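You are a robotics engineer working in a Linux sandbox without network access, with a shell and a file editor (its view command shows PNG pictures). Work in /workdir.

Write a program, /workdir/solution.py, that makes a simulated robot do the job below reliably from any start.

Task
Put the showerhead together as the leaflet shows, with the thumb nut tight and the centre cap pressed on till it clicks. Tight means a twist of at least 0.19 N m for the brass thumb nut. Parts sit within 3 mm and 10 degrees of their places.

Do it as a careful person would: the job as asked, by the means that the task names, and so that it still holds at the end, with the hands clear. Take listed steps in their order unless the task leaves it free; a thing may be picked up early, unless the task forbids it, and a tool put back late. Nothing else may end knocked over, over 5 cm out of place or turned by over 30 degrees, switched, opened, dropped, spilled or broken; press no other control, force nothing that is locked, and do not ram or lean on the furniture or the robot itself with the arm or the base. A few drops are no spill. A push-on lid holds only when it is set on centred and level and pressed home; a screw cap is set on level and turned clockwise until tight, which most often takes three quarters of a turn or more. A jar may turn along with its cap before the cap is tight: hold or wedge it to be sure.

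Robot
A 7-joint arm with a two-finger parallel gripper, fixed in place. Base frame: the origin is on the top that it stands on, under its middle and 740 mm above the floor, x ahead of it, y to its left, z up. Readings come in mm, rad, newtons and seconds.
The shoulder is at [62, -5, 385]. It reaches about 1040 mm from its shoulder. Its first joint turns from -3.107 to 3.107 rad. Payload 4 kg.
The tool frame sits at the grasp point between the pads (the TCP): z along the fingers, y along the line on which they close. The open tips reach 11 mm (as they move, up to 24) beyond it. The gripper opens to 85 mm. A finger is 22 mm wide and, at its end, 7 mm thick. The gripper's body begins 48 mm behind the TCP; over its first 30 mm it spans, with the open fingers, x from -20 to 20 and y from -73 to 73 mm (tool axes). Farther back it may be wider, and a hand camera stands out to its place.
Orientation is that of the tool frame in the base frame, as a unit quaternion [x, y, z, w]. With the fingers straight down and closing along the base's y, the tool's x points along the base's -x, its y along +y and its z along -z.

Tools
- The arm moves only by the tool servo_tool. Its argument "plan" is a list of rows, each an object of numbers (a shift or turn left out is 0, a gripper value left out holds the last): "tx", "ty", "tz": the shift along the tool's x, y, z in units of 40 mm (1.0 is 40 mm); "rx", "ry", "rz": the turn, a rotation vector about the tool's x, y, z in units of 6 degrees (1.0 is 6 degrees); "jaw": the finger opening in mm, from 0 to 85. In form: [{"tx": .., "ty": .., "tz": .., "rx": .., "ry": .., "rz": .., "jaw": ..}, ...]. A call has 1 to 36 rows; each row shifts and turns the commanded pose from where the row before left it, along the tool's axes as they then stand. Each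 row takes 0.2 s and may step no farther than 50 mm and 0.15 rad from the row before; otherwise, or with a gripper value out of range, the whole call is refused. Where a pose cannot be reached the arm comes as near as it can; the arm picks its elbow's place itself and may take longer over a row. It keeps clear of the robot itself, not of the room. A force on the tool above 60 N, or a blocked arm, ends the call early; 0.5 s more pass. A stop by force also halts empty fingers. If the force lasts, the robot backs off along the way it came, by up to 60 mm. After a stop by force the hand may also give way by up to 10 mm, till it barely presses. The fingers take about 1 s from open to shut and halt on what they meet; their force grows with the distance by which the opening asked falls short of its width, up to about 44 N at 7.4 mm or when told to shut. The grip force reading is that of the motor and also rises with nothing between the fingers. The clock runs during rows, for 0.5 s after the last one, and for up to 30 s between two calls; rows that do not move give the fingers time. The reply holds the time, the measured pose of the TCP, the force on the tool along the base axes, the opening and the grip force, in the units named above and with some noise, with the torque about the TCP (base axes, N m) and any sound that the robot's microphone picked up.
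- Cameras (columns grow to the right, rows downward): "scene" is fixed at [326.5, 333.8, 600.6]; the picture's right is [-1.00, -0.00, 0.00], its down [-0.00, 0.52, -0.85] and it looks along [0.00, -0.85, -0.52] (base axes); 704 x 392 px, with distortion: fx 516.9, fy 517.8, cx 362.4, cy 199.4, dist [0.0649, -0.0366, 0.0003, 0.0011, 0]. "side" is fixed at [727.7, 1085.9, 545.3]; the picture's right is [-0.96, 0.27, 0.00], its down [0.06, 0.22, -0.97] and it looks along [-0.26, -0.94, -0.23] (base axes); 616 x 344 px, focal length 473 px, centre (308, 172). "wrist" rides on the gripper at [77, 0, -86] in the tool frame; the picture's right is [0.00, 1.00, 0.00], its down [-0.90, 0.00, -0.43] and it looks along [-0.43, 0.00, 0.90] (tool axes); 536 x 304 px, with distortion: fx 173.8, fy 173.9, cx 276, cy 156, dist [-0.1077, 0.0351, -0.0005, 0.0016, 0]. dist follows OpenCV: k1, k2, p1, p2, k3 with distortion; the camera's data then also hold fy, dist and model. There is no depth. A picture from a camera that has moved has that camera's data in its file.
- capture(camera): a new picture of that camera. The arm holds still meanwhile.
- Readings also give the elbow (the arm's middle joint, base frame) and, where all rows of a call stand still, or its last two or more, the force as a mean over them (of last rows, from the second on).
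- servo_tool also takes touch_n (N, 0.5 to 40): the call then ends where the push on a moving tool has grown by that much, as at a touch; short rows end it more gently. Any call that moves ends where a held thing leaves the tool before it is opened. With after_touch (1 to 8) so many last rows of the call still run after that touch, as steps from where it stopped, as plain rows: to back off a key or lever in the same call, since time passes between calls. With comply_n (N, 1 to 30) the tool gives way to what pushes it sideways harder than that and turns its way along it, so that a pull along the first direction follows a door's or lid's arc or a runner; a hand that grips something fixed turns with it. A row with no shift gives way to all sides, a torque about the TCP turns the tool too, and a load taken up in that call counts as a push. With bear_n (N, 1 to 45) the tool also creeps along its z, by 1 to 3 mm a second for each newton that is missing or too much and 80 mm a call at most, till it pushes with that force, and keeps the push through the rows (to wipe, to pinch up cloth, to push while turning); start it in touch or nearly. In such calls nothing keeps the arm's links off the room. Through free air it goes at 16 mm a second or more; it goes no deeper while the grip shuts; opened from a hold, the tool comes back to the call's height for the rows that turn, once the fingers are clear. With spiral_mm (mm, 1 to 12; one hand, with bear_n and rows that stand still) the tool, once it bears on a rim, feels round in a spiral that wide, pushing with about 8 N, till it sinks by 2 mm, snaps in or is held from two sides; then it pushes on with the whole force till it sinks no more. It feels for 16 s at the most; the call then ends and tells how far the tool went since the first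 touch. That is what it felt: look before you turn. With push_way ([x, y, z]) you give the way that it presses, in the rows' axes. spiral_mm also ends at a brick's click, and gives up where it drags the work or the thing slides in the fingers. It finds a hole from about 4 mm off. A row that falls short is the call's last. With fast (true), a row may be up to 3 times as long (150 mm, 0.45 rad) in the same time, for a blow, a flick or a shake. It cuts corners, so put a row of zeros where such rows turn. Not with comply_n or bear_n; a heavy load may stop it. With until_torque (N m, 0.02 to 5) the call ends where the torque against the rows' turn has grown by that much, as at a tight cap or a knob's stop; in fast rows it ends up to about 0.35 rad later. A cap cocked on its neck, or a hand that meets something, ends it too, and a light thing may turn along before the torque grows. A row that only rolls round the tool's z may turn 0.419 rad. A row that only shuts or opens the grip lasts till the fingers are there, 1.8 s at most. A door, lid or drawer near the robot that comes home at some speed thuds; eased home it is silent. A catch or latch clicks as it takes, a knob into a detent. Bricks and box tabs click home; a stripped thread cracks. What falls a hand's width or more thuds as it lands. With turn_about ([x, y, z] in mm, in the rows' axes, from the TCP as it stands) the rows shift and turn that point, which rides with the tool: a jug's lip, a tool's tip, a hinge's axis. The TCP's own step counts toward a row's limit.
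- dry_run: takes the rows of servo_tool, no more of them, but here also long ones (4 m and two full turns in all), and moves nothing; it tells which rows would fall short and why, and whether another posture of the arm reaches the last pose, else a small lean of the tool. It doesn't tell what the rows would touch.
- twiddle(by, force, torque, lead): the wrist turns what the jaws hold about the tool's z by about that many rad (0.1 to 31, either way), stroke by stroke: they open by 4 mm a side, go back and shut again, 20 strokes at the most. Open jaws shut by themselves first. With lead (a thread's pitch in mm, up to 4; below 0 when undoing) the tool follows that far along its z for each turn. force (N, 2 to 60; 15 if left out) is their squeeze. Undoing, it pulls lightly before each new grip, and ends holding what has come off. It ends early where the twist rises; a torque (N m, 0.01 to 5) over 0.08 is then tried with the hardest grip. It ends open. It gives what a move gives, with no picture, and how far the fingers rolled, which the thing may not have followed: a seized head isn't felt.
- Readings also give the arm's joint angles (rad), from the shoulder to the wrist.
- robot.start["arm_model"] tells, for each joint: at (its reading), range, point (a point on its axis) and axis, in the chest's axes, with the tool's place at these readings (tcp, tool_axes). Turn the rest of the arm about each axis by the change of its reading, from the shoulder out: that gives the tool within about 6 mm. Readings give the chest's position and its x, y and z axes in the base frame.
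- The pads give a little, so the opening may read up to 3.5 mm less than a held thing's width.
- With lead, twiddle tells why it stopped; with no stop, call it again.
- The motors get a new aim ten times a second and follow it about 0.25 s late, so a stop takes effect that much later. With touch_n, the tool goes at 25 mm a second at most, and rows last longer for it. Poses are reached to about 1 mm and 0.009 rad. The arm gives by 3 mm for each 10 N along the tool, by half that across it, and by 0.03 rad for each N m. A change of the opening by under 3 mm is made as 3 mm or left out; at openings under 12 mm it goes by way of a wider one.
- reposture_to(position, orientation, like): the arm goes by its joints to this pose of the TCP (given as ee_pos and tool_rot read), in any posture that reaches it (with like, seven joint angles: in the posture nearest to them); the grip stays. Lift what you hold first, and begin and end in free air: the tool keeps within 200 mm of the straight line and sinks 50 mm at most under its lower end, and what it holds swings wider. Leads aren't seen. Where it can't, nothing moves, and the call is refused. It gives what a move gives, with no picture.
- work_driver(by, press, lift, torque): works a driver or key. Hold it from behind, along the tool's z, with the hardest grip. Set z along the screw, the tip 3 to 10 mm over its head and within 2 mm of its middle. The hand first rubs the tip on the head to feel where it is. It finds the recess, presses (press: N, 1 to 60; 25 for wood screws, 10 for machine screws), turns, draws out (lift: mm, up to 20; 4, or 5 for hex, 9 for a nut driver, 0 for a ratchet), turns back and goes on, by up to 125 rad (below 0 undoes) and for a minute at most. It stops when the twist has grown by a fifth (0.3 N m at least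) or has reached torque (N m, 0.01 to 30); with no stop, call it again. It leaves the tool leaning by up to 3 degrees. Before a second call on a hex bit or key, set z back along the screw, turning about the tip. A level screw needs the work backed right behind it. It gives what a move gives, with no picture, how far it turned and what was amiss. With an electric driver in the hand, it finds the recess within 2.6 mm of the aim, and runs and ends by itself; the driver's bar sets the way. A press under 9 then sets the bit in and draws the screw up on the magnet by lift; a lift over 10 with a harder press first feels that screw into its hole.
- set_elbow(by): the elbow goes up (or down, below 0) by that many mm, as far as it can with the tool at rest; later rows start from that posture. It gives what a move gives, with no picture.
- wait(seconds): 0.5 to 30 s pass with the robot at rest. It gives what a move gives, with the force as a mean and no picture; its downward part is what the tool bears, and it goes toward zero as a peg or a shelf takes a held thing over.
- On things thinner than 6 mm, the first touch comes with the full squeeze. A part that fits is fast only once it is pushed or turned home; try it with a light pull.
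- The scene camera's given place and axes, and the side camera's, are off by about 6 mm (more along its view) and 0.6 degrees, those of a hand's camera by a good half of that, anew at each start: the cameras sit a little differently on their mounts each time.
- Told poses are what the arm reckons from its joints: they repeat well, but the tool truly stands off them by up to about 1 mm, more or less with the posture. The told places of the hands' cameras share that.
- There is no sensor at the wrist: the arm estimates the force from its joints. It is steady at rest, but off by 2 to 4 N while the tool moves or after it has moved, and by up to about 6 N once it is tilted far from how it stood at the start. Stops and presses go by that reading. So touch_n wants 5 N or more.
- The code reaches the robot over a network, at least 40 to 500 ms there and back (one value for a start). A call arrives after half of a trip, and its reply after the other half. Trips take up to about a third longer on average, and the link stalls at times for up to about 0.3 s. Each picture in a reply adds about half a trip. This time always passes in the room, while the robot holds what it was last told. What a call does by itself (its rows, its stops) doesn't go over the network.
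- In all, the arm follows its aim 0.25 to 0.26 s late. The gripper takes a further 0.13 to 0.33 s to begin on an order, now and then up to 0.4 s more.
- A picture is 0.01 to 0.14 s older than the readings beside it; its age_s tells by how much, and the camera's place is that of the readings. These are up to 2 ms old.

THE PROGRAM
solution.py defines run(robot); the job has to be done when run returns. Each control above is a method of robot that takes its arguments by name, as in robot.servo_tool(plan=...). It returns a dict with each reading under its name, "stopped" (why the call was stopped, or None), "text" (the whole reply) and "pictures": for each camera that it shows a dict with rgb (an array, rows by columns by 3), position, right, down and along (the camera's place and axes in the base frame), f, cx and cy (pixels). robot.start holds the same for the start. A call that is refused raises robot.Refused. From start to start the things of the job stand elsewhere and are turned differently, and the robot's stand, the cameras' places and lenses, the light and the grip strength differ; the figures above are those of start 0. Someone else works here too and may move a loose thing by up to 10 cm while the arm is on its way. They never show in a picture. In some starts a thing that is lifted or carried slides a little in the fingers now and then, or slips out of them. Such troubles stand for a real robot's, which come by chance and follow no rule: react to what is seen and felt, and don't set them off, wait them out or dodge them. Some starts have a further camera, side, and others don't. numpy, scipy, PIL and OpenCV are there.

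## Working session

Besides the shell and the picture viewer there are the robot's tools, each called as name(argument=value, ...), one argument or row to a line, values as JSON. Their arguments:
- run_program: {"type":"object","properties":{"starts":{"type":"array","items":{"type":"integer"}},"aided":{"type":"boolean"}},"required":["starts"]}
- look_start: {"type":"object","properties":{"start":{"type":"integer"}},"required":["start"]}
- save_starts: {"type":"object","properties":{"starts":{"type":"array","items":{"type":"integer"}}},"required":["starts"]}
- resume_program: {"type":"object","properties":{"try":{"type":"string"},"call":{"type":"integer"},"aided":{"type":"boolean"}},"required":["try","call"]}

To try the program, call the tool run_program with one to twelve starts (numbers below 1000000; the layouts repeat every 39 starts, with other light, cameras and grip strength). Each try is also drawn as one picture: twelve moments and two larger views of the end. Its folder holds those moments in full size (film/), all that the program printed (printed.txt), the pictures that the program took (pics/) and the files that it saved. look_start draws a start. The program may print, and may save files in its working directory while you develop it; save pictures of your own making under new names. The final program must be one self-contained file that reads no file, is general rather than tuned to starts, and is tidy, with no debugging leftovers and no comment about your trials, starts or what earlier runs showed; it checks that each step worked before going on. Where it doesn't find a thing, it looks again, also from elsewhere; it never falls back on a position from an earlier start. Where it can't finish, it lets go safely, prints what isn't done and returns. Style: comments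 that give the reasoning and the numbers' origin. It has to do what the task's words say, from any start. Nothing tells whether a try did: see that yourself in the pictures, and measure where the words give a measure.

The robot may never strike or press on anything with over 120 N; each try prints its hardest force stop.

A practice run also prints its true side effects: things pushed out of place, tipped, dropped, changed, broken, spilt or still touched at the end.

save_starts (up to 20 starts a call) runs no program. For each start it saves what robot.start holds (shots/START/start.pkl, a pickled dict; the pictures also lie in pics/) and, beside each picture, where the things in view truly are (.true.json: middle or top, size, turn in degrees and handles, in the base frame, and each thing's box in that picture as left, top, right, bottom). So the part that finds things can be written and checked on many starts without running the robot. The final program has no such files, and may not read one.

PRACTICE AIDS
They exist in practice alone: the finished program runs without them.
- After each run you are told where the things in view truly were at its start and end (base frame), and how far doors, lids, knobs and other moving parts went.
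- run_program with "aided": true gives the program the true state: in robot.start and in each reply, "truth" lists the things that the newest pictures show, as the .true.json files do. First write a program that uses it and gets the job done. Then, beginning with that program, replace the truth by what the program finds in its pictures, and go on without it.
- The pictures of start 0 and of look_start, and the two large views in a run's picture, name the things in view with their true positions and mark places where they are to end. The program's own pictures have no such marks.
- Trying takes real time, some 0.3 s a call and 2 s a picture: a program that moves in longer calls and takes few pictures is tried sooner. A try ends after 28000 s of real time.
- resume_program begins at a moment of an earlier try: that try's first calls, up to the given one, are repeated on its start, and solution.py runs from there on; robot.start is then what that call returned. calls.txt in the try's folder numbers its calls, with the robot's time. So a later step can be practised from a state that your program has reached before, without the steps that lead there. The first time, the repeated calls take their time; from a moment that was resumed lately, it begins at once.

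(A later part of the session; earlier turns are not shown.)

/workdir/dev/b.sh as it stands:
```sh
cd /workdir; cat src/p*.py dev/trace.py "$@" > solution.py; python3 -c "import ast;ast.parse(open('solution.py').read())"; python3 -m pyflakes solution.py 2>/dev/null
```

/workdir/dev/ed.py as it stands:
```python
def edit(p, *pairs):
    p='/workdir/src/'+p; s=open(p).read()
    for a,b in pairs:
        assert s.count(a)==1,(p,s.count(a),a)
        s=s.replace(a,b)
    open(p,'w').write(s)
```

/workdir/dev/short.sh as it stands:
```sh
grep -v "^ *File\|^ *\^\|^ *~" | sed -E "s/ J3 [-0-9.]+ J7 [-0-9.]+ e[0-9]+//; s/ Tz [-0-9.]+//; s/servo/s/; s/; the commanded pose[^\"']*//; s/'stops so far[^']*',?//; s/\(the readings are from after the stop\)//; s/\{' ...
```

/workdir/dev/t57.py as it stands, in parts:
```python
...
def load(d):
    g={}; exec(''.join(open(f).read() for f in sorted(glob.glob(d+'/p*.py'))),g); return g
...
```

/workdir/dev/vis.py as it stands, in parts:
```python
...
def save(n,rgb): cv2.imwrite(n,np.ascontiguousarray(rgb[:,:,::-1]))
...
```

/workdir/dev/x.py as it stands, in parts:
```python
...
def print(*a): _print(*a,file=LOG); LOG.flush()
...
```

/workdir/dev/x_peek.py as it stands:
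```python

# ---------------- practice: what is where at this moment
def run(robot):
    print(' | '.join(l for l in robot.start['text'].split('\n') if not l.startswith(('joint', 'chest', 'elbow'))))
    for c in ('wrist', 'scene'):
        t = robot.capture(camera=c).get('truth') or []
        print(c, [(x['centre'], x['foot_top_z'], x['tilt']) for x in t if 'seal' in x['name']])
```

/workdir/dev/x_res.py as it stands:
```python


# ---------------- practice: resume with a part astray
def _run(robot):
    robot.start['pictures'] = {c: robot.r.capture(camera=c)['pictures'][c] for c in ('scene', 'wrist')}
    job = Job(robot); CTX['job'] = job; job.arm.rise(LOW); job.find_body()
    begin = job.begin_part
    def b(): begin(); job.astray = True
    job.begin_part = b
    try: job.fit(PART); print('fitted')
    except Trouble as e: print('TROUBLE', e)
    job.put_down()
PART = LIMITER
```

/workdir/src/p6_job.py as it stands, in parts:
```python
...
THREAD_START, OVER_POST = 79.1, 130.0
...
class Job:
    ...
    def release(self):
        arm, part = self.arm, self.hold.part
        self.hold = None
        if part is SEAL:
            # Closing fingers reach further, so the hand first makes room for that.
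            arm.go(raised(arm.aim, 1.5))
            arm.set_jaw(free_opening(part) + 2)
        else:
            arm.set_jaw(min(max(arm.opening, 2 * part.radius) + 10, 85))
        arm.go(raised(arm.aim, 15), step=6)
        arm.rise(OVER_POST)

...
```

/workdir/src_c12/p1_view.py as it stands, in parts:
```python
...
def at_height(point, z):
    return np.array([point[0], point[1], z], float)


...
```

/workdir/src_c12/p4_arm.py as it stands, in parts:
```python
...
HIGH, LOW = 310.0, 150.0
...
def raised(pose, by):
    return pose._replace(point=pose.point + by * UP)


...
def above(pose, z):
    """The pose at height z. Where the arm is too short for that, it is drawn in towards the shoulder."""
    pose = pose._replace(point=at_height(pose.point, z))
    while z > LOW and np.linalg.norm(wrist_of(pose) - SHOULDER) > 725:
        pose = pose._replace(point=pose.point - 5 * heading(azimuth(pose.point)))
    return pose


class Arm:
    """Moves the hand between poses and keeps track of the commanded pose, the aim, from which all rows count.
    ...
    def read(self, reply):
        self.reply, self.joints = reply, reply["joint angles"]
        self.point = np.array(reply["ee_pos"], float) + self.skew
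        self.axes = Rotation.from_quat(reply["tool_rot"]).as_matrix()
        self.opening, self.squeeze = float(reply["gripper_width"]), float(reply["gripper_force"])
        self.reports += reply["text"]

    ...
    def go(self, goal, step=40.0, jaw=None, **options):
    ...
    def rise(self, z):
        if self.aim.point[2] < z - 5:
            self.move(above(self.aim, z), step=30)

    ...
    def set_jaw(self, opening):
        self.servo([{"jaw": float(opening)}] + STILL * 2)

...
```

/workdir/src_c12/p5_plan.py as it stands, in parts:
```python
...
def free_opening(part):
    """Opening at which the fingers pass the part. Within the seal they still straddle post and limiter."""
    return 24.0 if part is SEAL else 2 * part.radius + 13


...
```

```bash
cd /workdir; sh dev/b.sh dev/x_peek.py; grep -n "bring" runs/091_start252/log.txt | head; awk '/> fit nozzle mat/,/> fit face plate/' runs/091_start252/log.txt | sh dev/short.sh 120 | sed -n 22,60p
```

```text
51: > bring 
106: > bring 
167: > bring 
221: > bring 
279: > bring 
420: > bring 
474: > bring 
664: > bring 
 < fit_part Fit([ 228.45 -706.27 0. ],0.30,0.21)
 < fit_part Fit([ 229.31 -703.42 20. ],1.00,0.28)
 < fit_part Fit([ 228.81 -705.76 5. ],0.33,0.23)
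 < quarter_heading [-0.25,0.95]
 < locate [[ 229.31 -703.42 22. ],[0. 0. 1.],[view,view]]
 < choose_grip P([ 229.19 -702.05 38.14],-85,4)
 #123 t207 s2 [ 229.57 -702.13 149.1 ] F [0.9 0.9 1.1] w 70.5 g 0.0 
 #124 t208 s2 [ 228.37 -702.43 84.6 ] F [-1.3 0.1 2.2] w 70.5 g 0.0 
 #125 shot26 wrist 
 < fit_part Fit([ 229.61 -703.68 20. ],1.00,0.10)
 > grip nozzle mat [ 229.31 -703.42 20. ] P([ 229.19 -702.05 38.14],-85,4) 
 #126 t209 s2 [ 229.57 -701.93 68.2 ] F [-1. -0.7 3. ] w 70.5 g 0.0 
 #127 t211 s7 [ 229.27 -702.33 37.5 ] F [-0.7 1.6 2.8] w 70.5 g 0.1 T8 
 #128 t213 s3 [ 229.37 -702.43 38. ] F [-0.6 1.6 2.9] w 57.6 g 26.6 
 #129 t214 s3 [ 229.27 -702.03 53.3 ] F [-0.3 -0.2 0. ] w 57.6 g 27.1 T25 foot 35.3
 < quarter_heading [-0.25,0.88]
 > bring 
 < placing_yaw 11.51
 #130 t216 s3 [ 228.67 -701.73 115.4 ] F [0.2 1.5 0.2] w 57.6 g 26.2 
 #131 t218 s7 [ 177.27 -528.33 116.4 ] F [-3.4 0.2 1.6] w 57.6 g 26.7 
 > lower 
 < placing_yaw 11.51
 > feel_down [ 177.09 -529.3 64. ] 11.51 
 #132 t218 s1 [ 177.27 -528.53 115.9 ] F [-2.3 0.5 0.9] w 57.6 g 27.1 
 #133 t221 s11 [ 175.47 -528.73 93.8 ] F [-4. -0.6 3. ] w 52.4 g 26.0 T16 ["stopped in row 10: touch's line, as far alon
 #134 t222 s1 [ 175.57 -528.73 93.9 ] F [-4.8 -2.1 0.3] w 52.4 g 26.3 
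 #135 t223 s1 [ 175.47 -528.63 94. ] F [-3.6 -3.6 -0.5] w 52.4 g 25.5 
 #136 t224 s5 [ 175.47 -528.73 93.8 ] F [-3.8 -0.4 2.3] w 52.4 g 26.2 T16 ["stopped in row 4: touch's line, as far along
 #137 t225 s1 [ 175.47 -528.63 93.9 ] F [-3.4 -3.3 -1.1] w 52.4 g 25.9 
 #138 t226 s1 [ 175.57 -528.73 94. ] F [-4.6 -0.9 0.1] w 52.4 g 26.0 
 #139 t227 s5 [ 175.57 -529.13 93.6 ] F [-4.2 0.3 1.9] w 52.4 g 25.8 T16 ["stopped in row 4: touch's line, as far along 
 #140 t228 s1 [ 175.67 -529.03 93.7 ] F [-5. -1.5 -1.6] w 52.4 g 25.8 
 #141 t229 s1 [ 175.57 -529.03 94.1 ] F [-6. -0.8 0. ] w 52.4 g 26.2 
 #142 t230 s5 [ 175.57 -529.03 94. ] F [-6.1 0.3 2.3] w 52.4 g 26.3 T16 ["stopped in row 4: touch's line, as far along a
 #143 t231 s1 [ 175.57 -529.03 94. ] F [-6.9 -1.1 -0.1] w 52.4 g 25.8 
 #144 t232 s2 [ 175.57 -529.03 94.4 ] F [-4.6 -0.5 -0.2] w 52.4 g 25.8 
 #145 t233 s6 [ 175.47 -528.43 93.8 ] F [-3.7 1.3 2.5] w 52.4 g 25.9 T16 ["stopped in row 5: touch's line, as far along 
 #146 t234 s1 [ 175.47 -528.53 93.9 ] F [-5. -1.2 0.4] w 52.4 g 25.8 
 #147 t235 s1 [ 175.37 -528.53 94.1 ] F [-5.9 -2. -0.9] w 52.4 g 25.4 
```

resume_program(
  try="runs/091_start257",
  call=92,
  aided=true,
)

```text
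start 257: the program ran to its end; ended at 173 s after 2 calls; force stops 0; side effects: hs seal is still touched; picture: runs/092_start257/film.png
truly, at the start (base frame, mm): green flow limiter middle [301.0, -552.0, 10.0], turned -47.0 degrees; black seal middle [391.0, -587.0, 20.0], turned 150.0 degrees; orange rotor middle [349.0, -277.0, 5.0], turned 45.0 degrees; white spray chamber middle [190.0, -222.0, 11.0], turned -159.0 degrees; blue nozzle mat middle [459.0, -625.0, 25.0], turned 170.0 degrees; chrome face plate middle [526.0, -664.0, 22.0], turned 135.0 degrees; brass thumb nut middle [230.0, -289.0, 5.0], turned 107.0 degrees; white centre cap middle [177.0, -311.0, 7.0], turned -29.0 degrees; leaflet middle [86.0, -619.0, 133.0], turned 147.0 degrees
truly, at the end (base frame, mm): green flow limiter middle [338.0, -428.0, 41.0], turned 157.0 degrees; black seal middle [-68.0, -306.0, 132.0], turned 71.0 degrees; orange rotor middle [349.0, -277.0, 5.0], turned 45.0 degrees; white spray chamber middle [190.0, -222.0, 11.0], turned -159.0 degrees; blue nozzle mat middle [457.0, -624.0, 25.0], turned 170.0 degrees; chrome face plate middle [525.0, -663.0, 22.0], turned 135.0 degrees; brass thumb nut middle [230.0, -289.0, 5.0], turned 107.0 degrees; white centre cap middle [177.0, -311.0, 7.0], turned -29.0 degrees; kitchen roll middle [-325.0, -325.0, 115.0], turned 135.0 degrees; leaflet middle [86.0, -619.0, 133.0], turned 147.0 degrees
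time: 172.6 | ee_pos: [-69.7, -309.1, 150.4] | tool_rot: [0.971, -0.24, -0.001, 0.0] | wrist_force: [0.6, -0.2, -1.6] | wrist_torque: [0.01, 0.16, -0.06] | gripper_width: 25.7 | gripper_force: 0.1
wrist [([-68.0, -306.0, 132.0], [123.0, 142.0], 10)]
scene [([-68.0, -306.0, 132.0], [122.0, 141.0], 10)]
```

```bash
cd /workdir; ls runs/092_start257/pics | head; python3 - <<'E'
from PIL import Image
import glob
fs=sorted(glob.glob('runs/092_start257/pics/*wrist.png'))[-1:]+sorted(glob.glob('runs/091_start257/pics/*wrist.png'))[0:0]
a=Image.open(fs[0]); 
g=sorted(glob.glob('runs/091_start257/pics/*wrist.png'))
print([x.split('/')[-1] for x in g[:24]])
b=[Image.open(x) for x in g if x.split('/')[-1][:3] in ('019','077')]
W=Image.new('RGB',(1072*1,608+304))
W.paste(a.resize((1072,608),Image.LANCZOS),(0,0))
for i,x in enumerate(b[:2]): W.paste(x,(536*i,608))
W.save('/tmp/v.png')
E
```

```text
119_wrist.json
119_wrist.png
120_scene.json
120_scene.png
['000_wrist.png', '003_wrist.png', '005_wrist.png', '008_wrist.png', '010_wrist.png', '013_wrist.png', '015_wrist.png', '018_wrist.png', '022_wrist.png', '024_wrist.png', '027_wrist.png', '030_wrist.png', '054_wrist.png', '057_wrist.png', '059_wrist.png', '063_wrist.png', '090_wrist.png', '092_wrist.png', '095_wrist.png', '097_wrist.png', '099_wrist.png', '121_wrist.png', '123_wrist.png', '125_wrist.png']
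```

View /tmp/v.png

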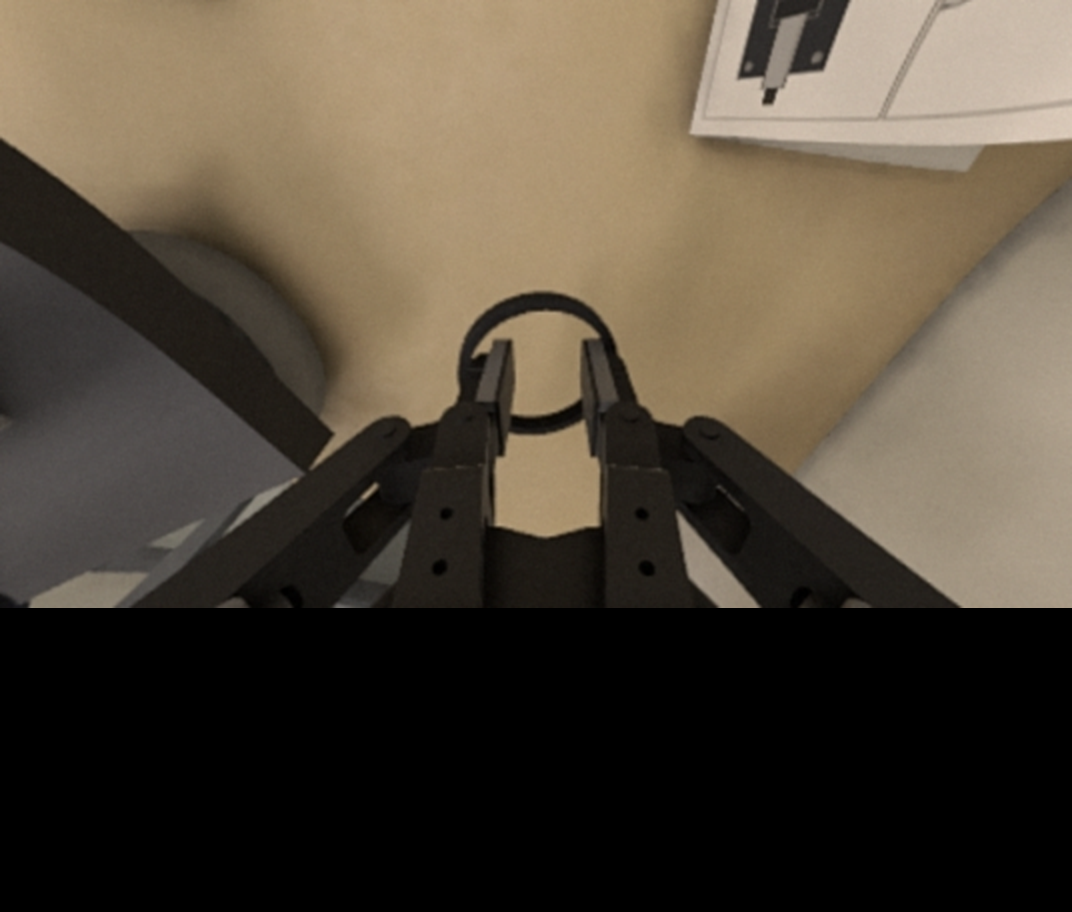

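```bash
cd /workdir; grep -n "choose_grip" runs/091_start257/log.txt | sh dev/short.sh 100 | tail -16; grep -n "> grip seal" runs/091_start257/log.txt | tail -2; L=$(grep -n "> grip seal" runs/091_start257/log.txt | tail -1 | cut -d: -f1); sed -n "$((L-6)),$((L+22))p" runs/091_start257/log.txt | sh dev/short.sh 230; python3 - <<'E'
import pickle
E
awk '/> fit nozzle mat/,/> fit face plate/' runs/091_start252/log.txt | sh dev/short.sh 90 | grep -v "s1 \[" | sed -n 45,90p
```

```text
41: < choose_grip P([ 303.74 -554.49 31.64],-15,0)
96: < choose_grip P([ 390.69 -588.42 41. ],-80,0)
166: < choose_grip P([ 376.3 -570.81 25.01],61,0)
212: < choose_grip P([ -68.35 -151.1 25.95],-160,-16)
248: < choose_grip P([ -69.22 -148.82 26.29],165,-24)
277: < choose_grip P([ -63.23 -153.94 26.29],-65,-24)
311: < choose_grip P([ -67.04 -152.95 25.95],-125,-16)
345: < choose_grip P([ -69.35 -149.08 26.29],165,-24)
379: < choose_grip P([ -68.08 -151.78 25.95],-150,-16)
410: < choose_grip P([ -64.51 -153.48 26.18],-80,-20)
444: < choose_grip P([ -69.11 -149.13 26.29],165,-24)
478: < choose_grip P([ -67. -153. 25.95],-125,-16)
514: < choose_grip P([ -63.35 -154.15 26.29],-65,-24)
543: < choose_grip P([ -69.2 -148.96 26.29],165,-24)
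577: < choose_grip P([ -67.84 -151.94 25.95],-150,-16)
613: < choose_grip P([ -64.24 -153.63 26.18],-80,-20)
169:   > grip seal [ 373.69 -569.42    0.  ] P([ 376.3  -570.81   25.01],61,0) {'clear': 60.0}
618:  > grip seal [ -64.86 -150.11   -0.  ] P([ -64.24 -153.63   26.18],-80,-20) 
 < locate [[ -64.86 -150.11 4. ],[0. 0. 1.],[view,view]]
 < choose_grip P([ -64.24 -153.63 26.18],-80,-20)
 #308 t475 s7 [ -63.95 -153.42 149.7 ] F [-0.4 1.2 0. ] w 24.5 g 0.1 
 #309 t476 s2 [ -64.55 -153.62 70.7 ] F [ 0.1 -0.5 0.2] w 24.5 g 0.0 
 #310 shot69 wrist 
 < fit_part Fit([ -65. -150.82 -0.01],0.66,0.53)
 > grip seal [ -64.86 -150.11 -0. ] P([ -64.24 -153.63 26.18],-80,-20) 
 #311 t477 s1 [ -64.35 -153.62 55.8 ] F [ 0.9 -0.6 -0.8] w 24.5 g 0.0 
 #312 t479 s6 [ -64.55 -153.92 26.2 ] F [0.7 0.1 1.3] w 24.5 g 0.1 T8 
 #313 t481 s3 [ -64.55 -153.72 26.7 ] F [0.7 1. 2.4] w 37.9 g 0.1 
 #314 t482 s3 [ -64.45 -154.02 41.4 ] F [-0.4 -1.1 -1.7] w 37.9 g 0.1 T25 foot 14.7
 > bring 
 < placing_yaw 6.46
 #315 t484 s3 [ -64.45 -153.52 85.4 ] F [ 0.2 -0.7 -2.1] w 37.9 g 0.0 ["out of reach, approached as far as the arm can: row 2 (row 2: the arm would meet the robot's body; short by 12.0 mm and 0.0 rad)"] 
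 #316 t485 s2 [ -64.35 -153.62 85.7 ] F [ 0.5 -0.5 -2.1] w 37.9 g 0.0 
 #317 t486 s2 [ -64.25 -153.62 86.4 ] F [ 0. 0. -2.4] w 37.9 g 0.0 ["out of reach, approached as far as the arm can: row 1 (row 1: the arm would meet the robot's body; short by 18.0 mm and 0.0 rad)"] 
 #318 t487 s2 [ -64.25 -153.62 86.4 ] F [ 0. 0. -2.5] w 37.9 g 0.1 
 #319 t488 s2 [ -64.25 -153.62 86.4 ] F [-0.2 0. -2.5] w 37.9 g 0.0 ["out of reach, approached as far as the arm can: row 1 (row 1: the arm would meet the robot's body; short by 19.0 mm and 0.0 rad)"] 
 #320 t489 s2 [ -64.25 -153.62 86.4 ] F [-0.1 0.1 -2.4] w 37.9 g 0.0 
 #321 t490 s2 [ -64.45 -153.72 41.7 ] F [ 0.6 0.2 -0.2] w 37.9 g 0.1 
 ! bring Miss('the arm does not reach its pose')
 > put_down 
 > set_down [ -70. -310. 0.] -0.48 140.00 
 #322 t491 s4 [ -64.45 -153.92 85.2 ] F [ 0.4 -0.9 -1.3] w 37.9 g 0.0 ["out of reach, approached as far as the arm can: row 2 (row 2: the arm would meet the robot's body; short by 6.0 mm and 0.0 rad)"] 
 #323 t492 s2 [ -64.45 -153.82 84.8 ] F [ 0.3 -0.6 -1.2] w 37.9 g 0.1 
 #324 t493 s2 [ -64.45 -153.92 84.9 ] F [ 0.2 -0.9 -1.4] w 37.9 g 0.1 ["out of reach, approached as far as the arm can: row 1 (row 1: the arm would meet the robot's body; short by 28.0 mm and 0.0 rad)"] 
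 #325 t494 s2 [ -64.45 -153.92 84.9 ] F [ 0.4 -0.7 -1.2] w 37.9 g 0.1 
 #326 t495 s2 [ -64.45 -153.92 84.9 ] F [ 0.4 -0.8 -1.2] w 37.9 g 0.1 ["out of reach, approached as far as the arm can: row 1 (row 1: the arm would meet the robot's body; short by 28.0 mm and 0.0 rad)"] 
 #327 t496 s2 [ -64.45 -153.92 84.9 ] F [ 0.2 -0.5 -1.4] w 37.9 g 0.0 
 #133 t221 s11 [ 175.47 -528.73 93.8 ] F [-4. -0.6 3. ] w 52.4 g 26.0 T16 ["stopped in row
 #136 t224 s5 [ 175.47 -528.73 93.8 ] F [-3.8 -0.4 2.3] w 52.4 g 26.2 T16 ["stopped in row
 #139 t227 s5 [ 175.57 -529.13 93.6 ] F [-4.2 0.3 1.9] w 52.4 g 25.8 T16 ["stopped in row 
 #142 t230 s5 [ 175.57 -529.03 94. ] F [-6.1 0.3 2.3] w 52.4 g 26.3 T16 ["stopped in row 4
 #144 t232 s2 [ 175.57 -529.03 94.4 ] F [-4.6 -0.5 -0.2] w 52.4 g 25.8 
 #145 t233 s6 [ 175.47 -528.43 93.8 ] F [-3.7 1.3 2.5] w 52.4 g 25.9 T16 ["stopped in row 
 #148 t236 s5 [ 175.27 -528.73 93.8 ] F [-5.1 -0.1 1.4] w 52.4 g 26.0 T16 ["stopped in row
 #151 t239 s5 [ 175.27 -528.93 93.6 ] F [-3.9 1.2 1.3] w 52.4 g 25.6 T16 ["stopped in row 
 #154 t242 s5 [ 175.27 -528.73 93.5 ] F [-3.5 1.2 0.5] w 52.4 g 25.9 T16 ["stopped in row 
 #157 t245 s5 [ 175.67 -531.03 94.1 ] F [-4. 2.7 -0.4] w 52.4 g 25.8 T16 ["stopped in row 
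 #160 t248 s6 [ 175.57 -530.33 93.5 ] F [-2.2 2.7 2.6] w 52.4 g 25.6 T16 ["stopped in row 
 #162 t250 s2 [ 175.57 -529.63 95.5 ] F [-1.1 1.9 0.7] w 52.4 g 25.8 
 #163 t252 s5 [ 175.47 -529.23 93.6 ] F [-1. 2.3 1.7] w 52.4 g 26.0 T16 ["stopped in row 4
 #165 t254 s2 [ 176.17 -531.03 95.6 ] F [-4.4 2.2 1.8] w 52.4 g 26.2 
 #166 t255 s5 [ 176.07 -530.93 94.4 ] F [-2.9 1.7 2.5] w 52.4 g 26.5 T16 ["stopped in row 
 #168 t257 s2 [ 175.57 -530.83 94.9 ] F [-3.8 4.5 0.3] w 52.4 g 26.3 
 #169 t258 s6 [ 175.57 -530.83 95. ] F [-4. 4.2 3.1] w 52.4 g 26.3 T16 ["stopped in row 4:
 #172 t262 s6 [ 174.87 -529.33 89.1 ] F [-1.2 -0.5 -0.9] w 52.4 g 26.1 T16 ["stopped in ro
 > feel_down [ 175.33 -526.16 64. ] 11.51 7.12 
 #175 t265 s4 [ 174.17 -529.73 88.8 ] F [-2.1 1.5 0.3] w 52.4 g 26.1 T16 ["stopped in row 
 #178 t268 s4 [ 174.67 -530.43 88.6 ] F [-4.1 4. 2. ] w 52.4 g 26.5 T16 ["stopped in row 4
 #181 t271 s4 [ 174.57 -530.23 88.8 ] F [-2.7 3.5 0.2] w 52.4 g 25.5 T16 ["stopped in row 
 #183 t273 s2 [ 174.57 -529.73 91.5 ] F [-2.6 2.6 0.3] w 52.4 g 26.5 
 #184 t274 s4 [ 174.47 -529.83 88.4 ] F [-2.2 1.4 0.3] w 52.4 g 26.0 T16 ["stopped in row 
 #187 t277 s4 [ 174.97 -530.13 89. ] F [-4.2 1.6 0.8] w 52.4 g 26.1 T16 ["stopped in row 4
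 #190 t280 s4 [ 174.17 -530.33 88.8 ] F [-0.9 2.5 0.6] w 52.4 g 25.8 T16 ["stopped in row 
 #193 t284 s4 [ 174.37 -529.63 88.7 ] F [-0.8 -1. 0.4] w 52.4 g 26.1 T16 ["stopped in row 
 #196 t287 s4 [ 174.77 -530.23 88.7 ] F [-3.8 3.4 2.9] w 52.4 g 26.0 T16 ["stopped in row 
 #199 t290 s4 [ 174.57 -530.03 89.2 ] F [-1.3 2.4 2. ] w 52.4 g 26.4 T16 ["stopped in row 
 #201 t292 s2 [ 174.57 -529.73 91.3 ] F [-1.6 -1. 3. ] w 52.4 g 26.3 
 #202 t293 s4 [ 174.07 -529.83 88.3 ] F [ 0.2 -0.3 1.1] w 52.4 g 25.5 T16 ["stopped in row
 #204 t295 s2 [ 174.47 -530.53 90.6 ] F [0.6 2.7 0.3] w 52.4 g 25.7 
 #205 t296 s4 [ 174.67 -530.33 89.6 ] F [ 1.5 1.1 -1.6] w 52.4 g 25.7 T16 ["stopped in row
 #207 t298 s2 [ 174.47 -529.83 91.8 ] F [-3.3 5.4 -1.8] w 52.4 g 25.4 
 #208 t300 s4 [ 174.37 -529.73 88.7 ] F [-2.8 4.3 -1.2] w 52.4 g 25.8 T16 ["stopped in row
 #211 t303 s4 [ 174.37 -529.73 88.4 ] F [-0.5 2.5 1. ] w 52.4 g 26.0 T16 ["stopped in row 
 #214 t306 s4 [ 174.77 -530.73 88. ] F [0.1 2.5 1.2] w 52.4 g 25.9 T16 ["stopped in row 4:
 < feel_down 6.01
 < feel_down 6.01
 > release 
 #215 t308 s3 [ 174.67 -530.73 88. ] F [0.5 1.9 0.5] w 67.3 g 0.0 
 #216 t309 s3 [ 174.27 -530.33 103.3 ] F [-0.8 1.6 -1.1] w 67.3 g 0.1 
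 #218 t311 s2 [ 173.97 -531.43 130.3 ] F [-0.5 1.7 1. ] w 67.3 g 0.0 
 > feel_top nozzle mat 10.00 
 > hover [ 177.09 -529.3 68. ] 0 13.00 
 #220 t314 s10 [ 176.57 -529.03 129.8 ] F [-1.2 2.4 0.6] w 13.7 g 0.0 
```

```bash
cd /workdir; grep -n "ARM_AXIS *=" src/*.py; python3 - <<'E'
import glob,json,numpy as np
ds=[]
for f in glob.glob('shots/*/pics/*scene*.true.json'):
    t=json.load(open(f))
    t=t if isinstance(t,list) else t.get('things',t)
    for x in t:
        c=x.get('centre') or x.get('middle')
        if c and any(k in x['name'] for k in ('limiter','seal','rotor','chamber','mat','plate','nut','cap')): ds.append((round(float(np.hypot(c[0],c[1]))),x['name'],f.split('/')[1]))
print(len(ds),sorted(ds)[:12])
E
```

```text
src/p2_find.py:21:ARM_AXIS = np.array([60.0, 0.0, 0.0])
472 [(206, 'white spray chamber', '204'), (206, 'white spray chamber', '9'), (247, 'white centre cap', '20'), (247, 'white centre cap', '215'), (249, 'white centre cap', '27'), (257, 'white spray chamber', '21'), (257, 'white spray chamber', '216'), (268, 'white spray chamber', '11'), (268, 'white spray chamber', '206'), (269, 'white spray chamber', '3'), (279, 'white spray chamber', '28'), (282, 'white spray chamber', '201')]
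```

```bash
cd /workdir; cp -r src src_c13; python3 - <<'E'
exec(open('dev/ed.py').read())
edit('p4_arm.py',('''    """The pose at height z. Where the arm is too short for that, it is drawn in towards the shoulder."""
    pose = pose._replace(point=at_height(pose.point, z))
''','''    """The pose at height z. Where the arm is too short for that, it is drawn in towards the shoulder. The robot's stand
    overhangs its foot, so a low pose beside it is reached and left on a slant."""
    outward = at_height(pose.point, 0.0)
    beside_stand = np.linalg.norm(outward) < 195 and pose.point[2] < LOW - 25
    pose = pose._replace(point=at_height(pose.point, z) + 80 * beside_stand * outward / np.linalg.norm(outward))
'''))
edit('p6_job.py',('''            # Closing fingers reach further, so the hand first makes room for that.
            arm.go(raised(arm.aim, 1.5))
            arm.set_jaw(free_opening(part) + 2)
''','''            # Closing fingers reach further, so the hand first makes room for that. Where the post is not between them,
            # they close far enough to shed a seal that is twisted.
            arm.go(raised(arm.aim, 1.5))
            arm.set_jaw(free_opening(part) + 2 if np.linalg.norm((arm.point - self.origin)[:2]) < 45 else 13)
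'''))
E
cat > dev/x_r2.py <<'E'

# ---------------- practice: let go of the seal
def _run(robot):
    arm = Arm(robot)
    arm.set_jaw(13)
    arm.go(raised(arm.aim, 15), step=6)
    arm.rise(OVER_POST)
    for c in ('wrist',):
        t = robot.capture(camera=c).get('truth') or []
E
sed -n 1,60p dev/trace.py | grep -n "_run\|def run" ; grep -n "_run" dev/trace.py; sh dev/b.sh dev/x_r2.py
```

```text
66:_run = run
69:        spy = Spy(robot); _run(spy)
```

resume_program(
  try="runs/091_start257",
  call=88,
)

```text
start 257: the program crashed; ended at 172 s after 4 calls; force stops 0; side effects: none; picture: runs/093_start257/film.png
truly, at the start (base frame, mm): green flow limiter middle [301.0, -552.0, 10.0], turned -47.0 degrees; black seal middle [391.0, -587.0, 20.0], turned 150.0 degrees; orange rotor middle [349.0, -277.0, 5.0], turned 45.0 degrees; white spray chamber middle [190.0, -222.0, 11.0], turned -159.0 degrees; blue nozzle mat middle [459.0, -625.0, 25.0], turned 170.0 degrees; chrome face plate middle [526.0, -664.0, 22.0], turned 135.0 degrees; brass thumb nut middle [230.0, -289.0, 5.0], turned 107.0 degrees; white centre cap middle [177.0, -311.0, 7.0], turned -29.0 degrees; leaflet middle [86.0, -619.0, 133.0], turned 147.0 degrees
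truly, at the end (base frame, mm): green flow limiter middle [338.0, -428.0, 41.0], turned 157.0 degrees; black seal middle [-68.0, -303.0, 4.0], turned 71.0 degrees; orange rotor middle [349.0, -277.0, 5.0], turned 45.0 degrees; white spray chamber middle [190.0, -222.0, 11.0], turned -159.0 degrees; blue nozzle mat middle [457.0, -624.0, 25.0], turned 170.0 degrees; chrome face plate middle [525.0, -663.0, 22.0], turned 135.0 degrees; brass thumb nut middle [230.0, -289.0, 5.0], turned 107.0 degrees; white centre cap middle [177.0, -311.0, 7.0], turned -29.0 degrees; kitchen roll middle [-325.0, -325.0, 115.0], turned 135.0 degrees; leaflet middle [86.0, -619.0, 133.0], turned 147.0 degrees
Traceback (most recent call last):
  File "solution.py", line 1647, in run
    spy = Spy(robot); _run(spy)
                      ~~~~^^^^^
  File "solution.py", line 1662, in _run
    t = robot.capture(camera=c).get('truth') or []
        ~~~~~~~~~~~~~^^^^^^^^^^
  File "solution.py", line 1630, in call
    pic={a: b for a, b in pic.items()}, point=job.arm.point, axes=job.arm.axes, opening=job.arm.opening, mount=job.arm.mount,
                                              ^^^^^^^
AttributeError: 'NoneType' object has no attribute 'arm'
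```

```bash
cd /workdir; sed -i 's/^PART = .*/PART = SEAL/' dev/x_res.py; sh dev/b.sh dev/x_res.py
```

```text
(no output)
```

resume_program(
  try="runs/091_start257",
  call=97,
)

```text
start 257: the program ran to its end; ended at 313 s after 85 calls; force stops 0; side effects: none; picture: runs/094_start257/film.png
truly, at the start (base frame, mm): green flow limiter middle [301.0, -552.0, 10.0], turned -47.0 degrees; black seal middle [391.0, -587.0, 20.0], turned 150.0 degrees; orange rotor middle [349.0, -277.0, 5.0], turned 45.0 degrees; white spray chamber middle [190.0, -222.0, 11.0], turned -159.0 degrees; blue nozzle mat middle [459.0, -625.0, 25.0], turned 170.0 degrees; chrome face plate middle [526.0, -664.0, 22.0], turned 135.0 degrees; brass thumb nut middle [230.0, -289.0, 5.0], turned 107.0 degrees; white centre cap middle [177.0, -311.0, 7.0], turned -29.0 degrees; leaflet middle [86.0, -619.0, 133.0], turned 147.0 degrees
truly, at the end (base frame, mm): green flow limiter middle [338.0, -428.0, 41.0], turned 157.0 degrees; black seal middle [354.0, -424.0, 39.0], turned -50.0 degrees; orange rotor middle [349.0, -277.0, 5.0], turned 45.0 degrees; white spray chamber middle [190.0, -222.0, 11.0], turned -159.0 degrees; blue nozzle mat middle [457.0, -624.0, 25.0], turned 170.0 degrees; chrome face plate middle [525.0, -663.0, 22.0], turned 135.0 degrees; brass thumb nut middle [230.0, -289.0, 5.0], turned 107.0 degrees; white centre cap middle [177.0, -311.0, 7.0], turned -29.0 degrees; oak peg board middle [457.0, -624.0, 13.0], turned 150.0 degrees; leaflet middle [86.0, -619.0, 133.0], turned 147.0 degrees
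fitted
```

```bash
cd /workdir; awk '/> fit seal/,0' runs/094_start257/log.txt | sh dev/short.sh 130 | grep -v "shot" | head -70
```

```text
> fit seal 
 > begin_part 
 #15 t203 s6 [ 309.53 -462.79 309.7 ] F [ 0.5 -1.1 -1.8] w 85.2 g 0.2 
 #16 t206 s13 [ 310.03 -362.59 309.6 ] F [ 0.5 -2. -1.4] w 85.2 g 0.1 
 > put_down 
 > clear_body seal view 
 > newcomer seal view 
 #18 t208 s1 [ 309.93 -362.82 309.5 ] F [ 0.6 -2. -1.2] w 85.2 g 0.2 
 < clear_body True
 > fetch seal 
 > locate seal 
 < spot [[0.88,[ -52.5 -165. 5.6]],[0.48,[-192.5 272.5 5.6]],[0.42,[-192.5 572.5 5.6]],[0.40,[ 527.5 -677.5 5.6]],[0.35,[-217.5 52
 < spot [[0.82,[ -55. -157.5 5.6]],[0.33,[95. 65. 5.6]]]
 < spot [[0.86,[ -65. -155. 5.6]]]
 #20 t214 s11 [ -67.43 -185.64 310. ] F [ 1.6 -0.8 -1.2] w 85.2 g 0.0 
 < spot [[0.45,[ -65. -150.5 5.6]]]
 > close_in seal [ -65. -150.5 5.6] 
 #22 t216 s5 [ -44.19 -125.25 149.6 ] F [-0.3 -1.3 -0.3] w 85.2 g 0.1 
 < spot [[0.89,[ -65. -150.5 5.6]]]
 < close_in [view,0.89,[ -65. -150.5 5.6]]
 < fit_part Fit([ -64.71 -150.2 -0. ],0.96,0.22)
 < fit_part Fit([ -67.51 -151.82 16. ],0.22,0.59)
 < locate [[ -64.71 -150.2 4. ],[0. 0. 1.],[view,view]]
 < choose_grip P([ -66.92 -152.83 25.95],-130,-16)
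 #24 t219 s3 [ -99.16 -225.64 150.4 ] F [ 1.2 -0.1 -1.7] w 24.5 g 0.1 
 #25 t220 s3 [ -67.36 -155.54 74.4 ] F [ 1.4 -1. -2.1] w 24.5 g 0.1 ["out of reach, approached as far as the arm can: row 3 (row 3
 #26 t221 s2 [ -67.56 -155.94 74.9 ] F [ 1.1 -1. -1.9] w 24.5 g 0.1 
 #27 t222 s1 [ -67.56 -155.84 74.8 ] F [ 1.2 -1.1 -2.1] w 24.5 g 0.1 ["out of reach, approached as far as the arm can: row 1 (row 
 #28 t223 s2 [ -67.56 -155.84 74.8 ] F [ 1.3 -1.2 -1.8] w 24.5 g 0.1 
 #29 t224 s1 [ -67.56 -155.84 74.8 ] F [ 1.1 -1.1 -1.8] w 24.5 g 0.0 ["out of reach, approached as far as the arm can: row 1 (row 
 #30 t225 s2 [ -67.56 -155.84 74.8 ] F [ 1.1 -1. -2. ] w 24.5 g 0.2 
 #31 t226 s3 [ -98.16 -225.94 150.8 ] F [ 1.4 0.3 -2.3] w 24.5 g 0.0 
 ! fetch Miss('the arm does not reach its pose')
 > put_down 
 > off_seat seal view 
 > newcomer seal view 
 #32 t228 s6 [ -98.26 -226.14 309.3 ] F [ 1.3 -1. -2.4] w 24.5 g 0.1 
 #33 t232 s11 [ 310.54 -361.44 309.1 ] F [ 0. -0.4 -0.9] w 85.2 g 0.2 
 < off_seat inf
 > clear_body seal view 
 > newcomer seal view 
 #35 t233 s1 [ 309.91 -362.63 309.3 ] F [ 0.3 0.4 -1. ] w 85.2 g 0.0 
 < clear_body True
 > fetch seal 
 > locate seal 
 #37 t236 s11 [ -82.69 -171.64 309.7 ] F [ 1.7 -0.5 -1.7] w 85.2 g 0.1 
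 < spot [[0.44,[ -65.21 -150.7 5.6 ]]]
 > close_in seal [ -65.21 -150.7 5.6 ] 
 #39 t239 s5 [ -45.37 -126.46 149.3 ] F [-1. 0.1 -1.6] w 85.2 g 0.0 
 < spot [[0.84,[ -65.21 -150.7 5.6 ]]]
 < close_in [view,0.84,[ -65.21 -150.7 5.6 ]]
 < fit_part Fit([ -64.67 -150.02 -0. ],0.92,0.26)
 < fit_part Fit([ -66.44 -152.14 16. ],0.24,0.54)
 < locate [[ -64.67 -150.02 4. ],[0. 0. 1.],[view,view]]
 < choose_grip P([ -68.23 -150.33 26.18],-175,-20)
 #41 t241 s7 [-101.47 -224.64 150.5 ] F [ 1.9 0.9 -1.8] w 24.5 g 0.0 
 #42 t243 s3 [ -75.07 -163.94 86.7 ] F [ 0.9 -0.9 -2.6] w 24.5 g 0.1 ["out of reach, approached as far as the arm can: row 3 (row 
 #43 t244 s2 [ -75.27 -164.44 86.9 ] F [ 1.1 -0.8 -2.6] w 24.5 g 0.1 
 #44 t245 s1 [ -75.17 -164.44 86.9 ] F [ 0.9 -1. -2.6] w 24.5 g 0.0 ["out of reach, approached as far as the arm can: row 1 (row 1
 #45 t246 s2 [ -75.17 -164.44 86.9 ] F [ 1. -0.9 -2.6] w 24.5 g 0.0 
 #46 t247 s1 [ -75.17 -164.44 86.9 ] F [ 1. -1.1 -2.7] w 24.5 g 0.1 ["out of reach, approached as far as the arm can: row 1 (row 1
 #47 t248 s2 [ -75.17 -164.44 86.9 ] F [ 1. -0.8 -2.7] w 24.5 g 0.0 
 #48 t249 s3 [-101.17 -224.34 151.2 ] F [ 1.2 -0.2 -2.5] w 24.5 g 0.0 
 ! fetch Miss('the arm does not reach its pose')
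 > put_down 
 > off_seat seal view 
 > newcomer seal view 
 #49 t251 s6 [-101.47 -223.54 309.9 ] F [ 0.1 0.5 -2.6] w 24.5 g 0.0 
 #50 t256 s17 [ 308.23 -363.64 309.9 ] F [-0.2 0.4 -0.8] w 85.2 g 0.1 
 < off_seat inf
```

```bash
cd /workdir; awk 'length>120' src/*.py; cat src/p*.py > solution.py; python3 -m pyflakes solution.py; python3 -c "import ast;ast.parse(open('solution.py').read())"; cp solution.py dev/final_b.py; md5sum solution.py; grep -n -i "truth\|open(\|pickle\|print(" solution.py
```

```text
7f3356e04448d1746be9b764c1ee970e  solution.py
1570:        print("The showerhead is put together.")
1572:        print(f"Stopped: {trouble}. Not fitted: {', '.join(part.name for part in todo)}.")
1578:    print("The hand could not be withdrawn.")
python3.13: No module named pyflakes
```

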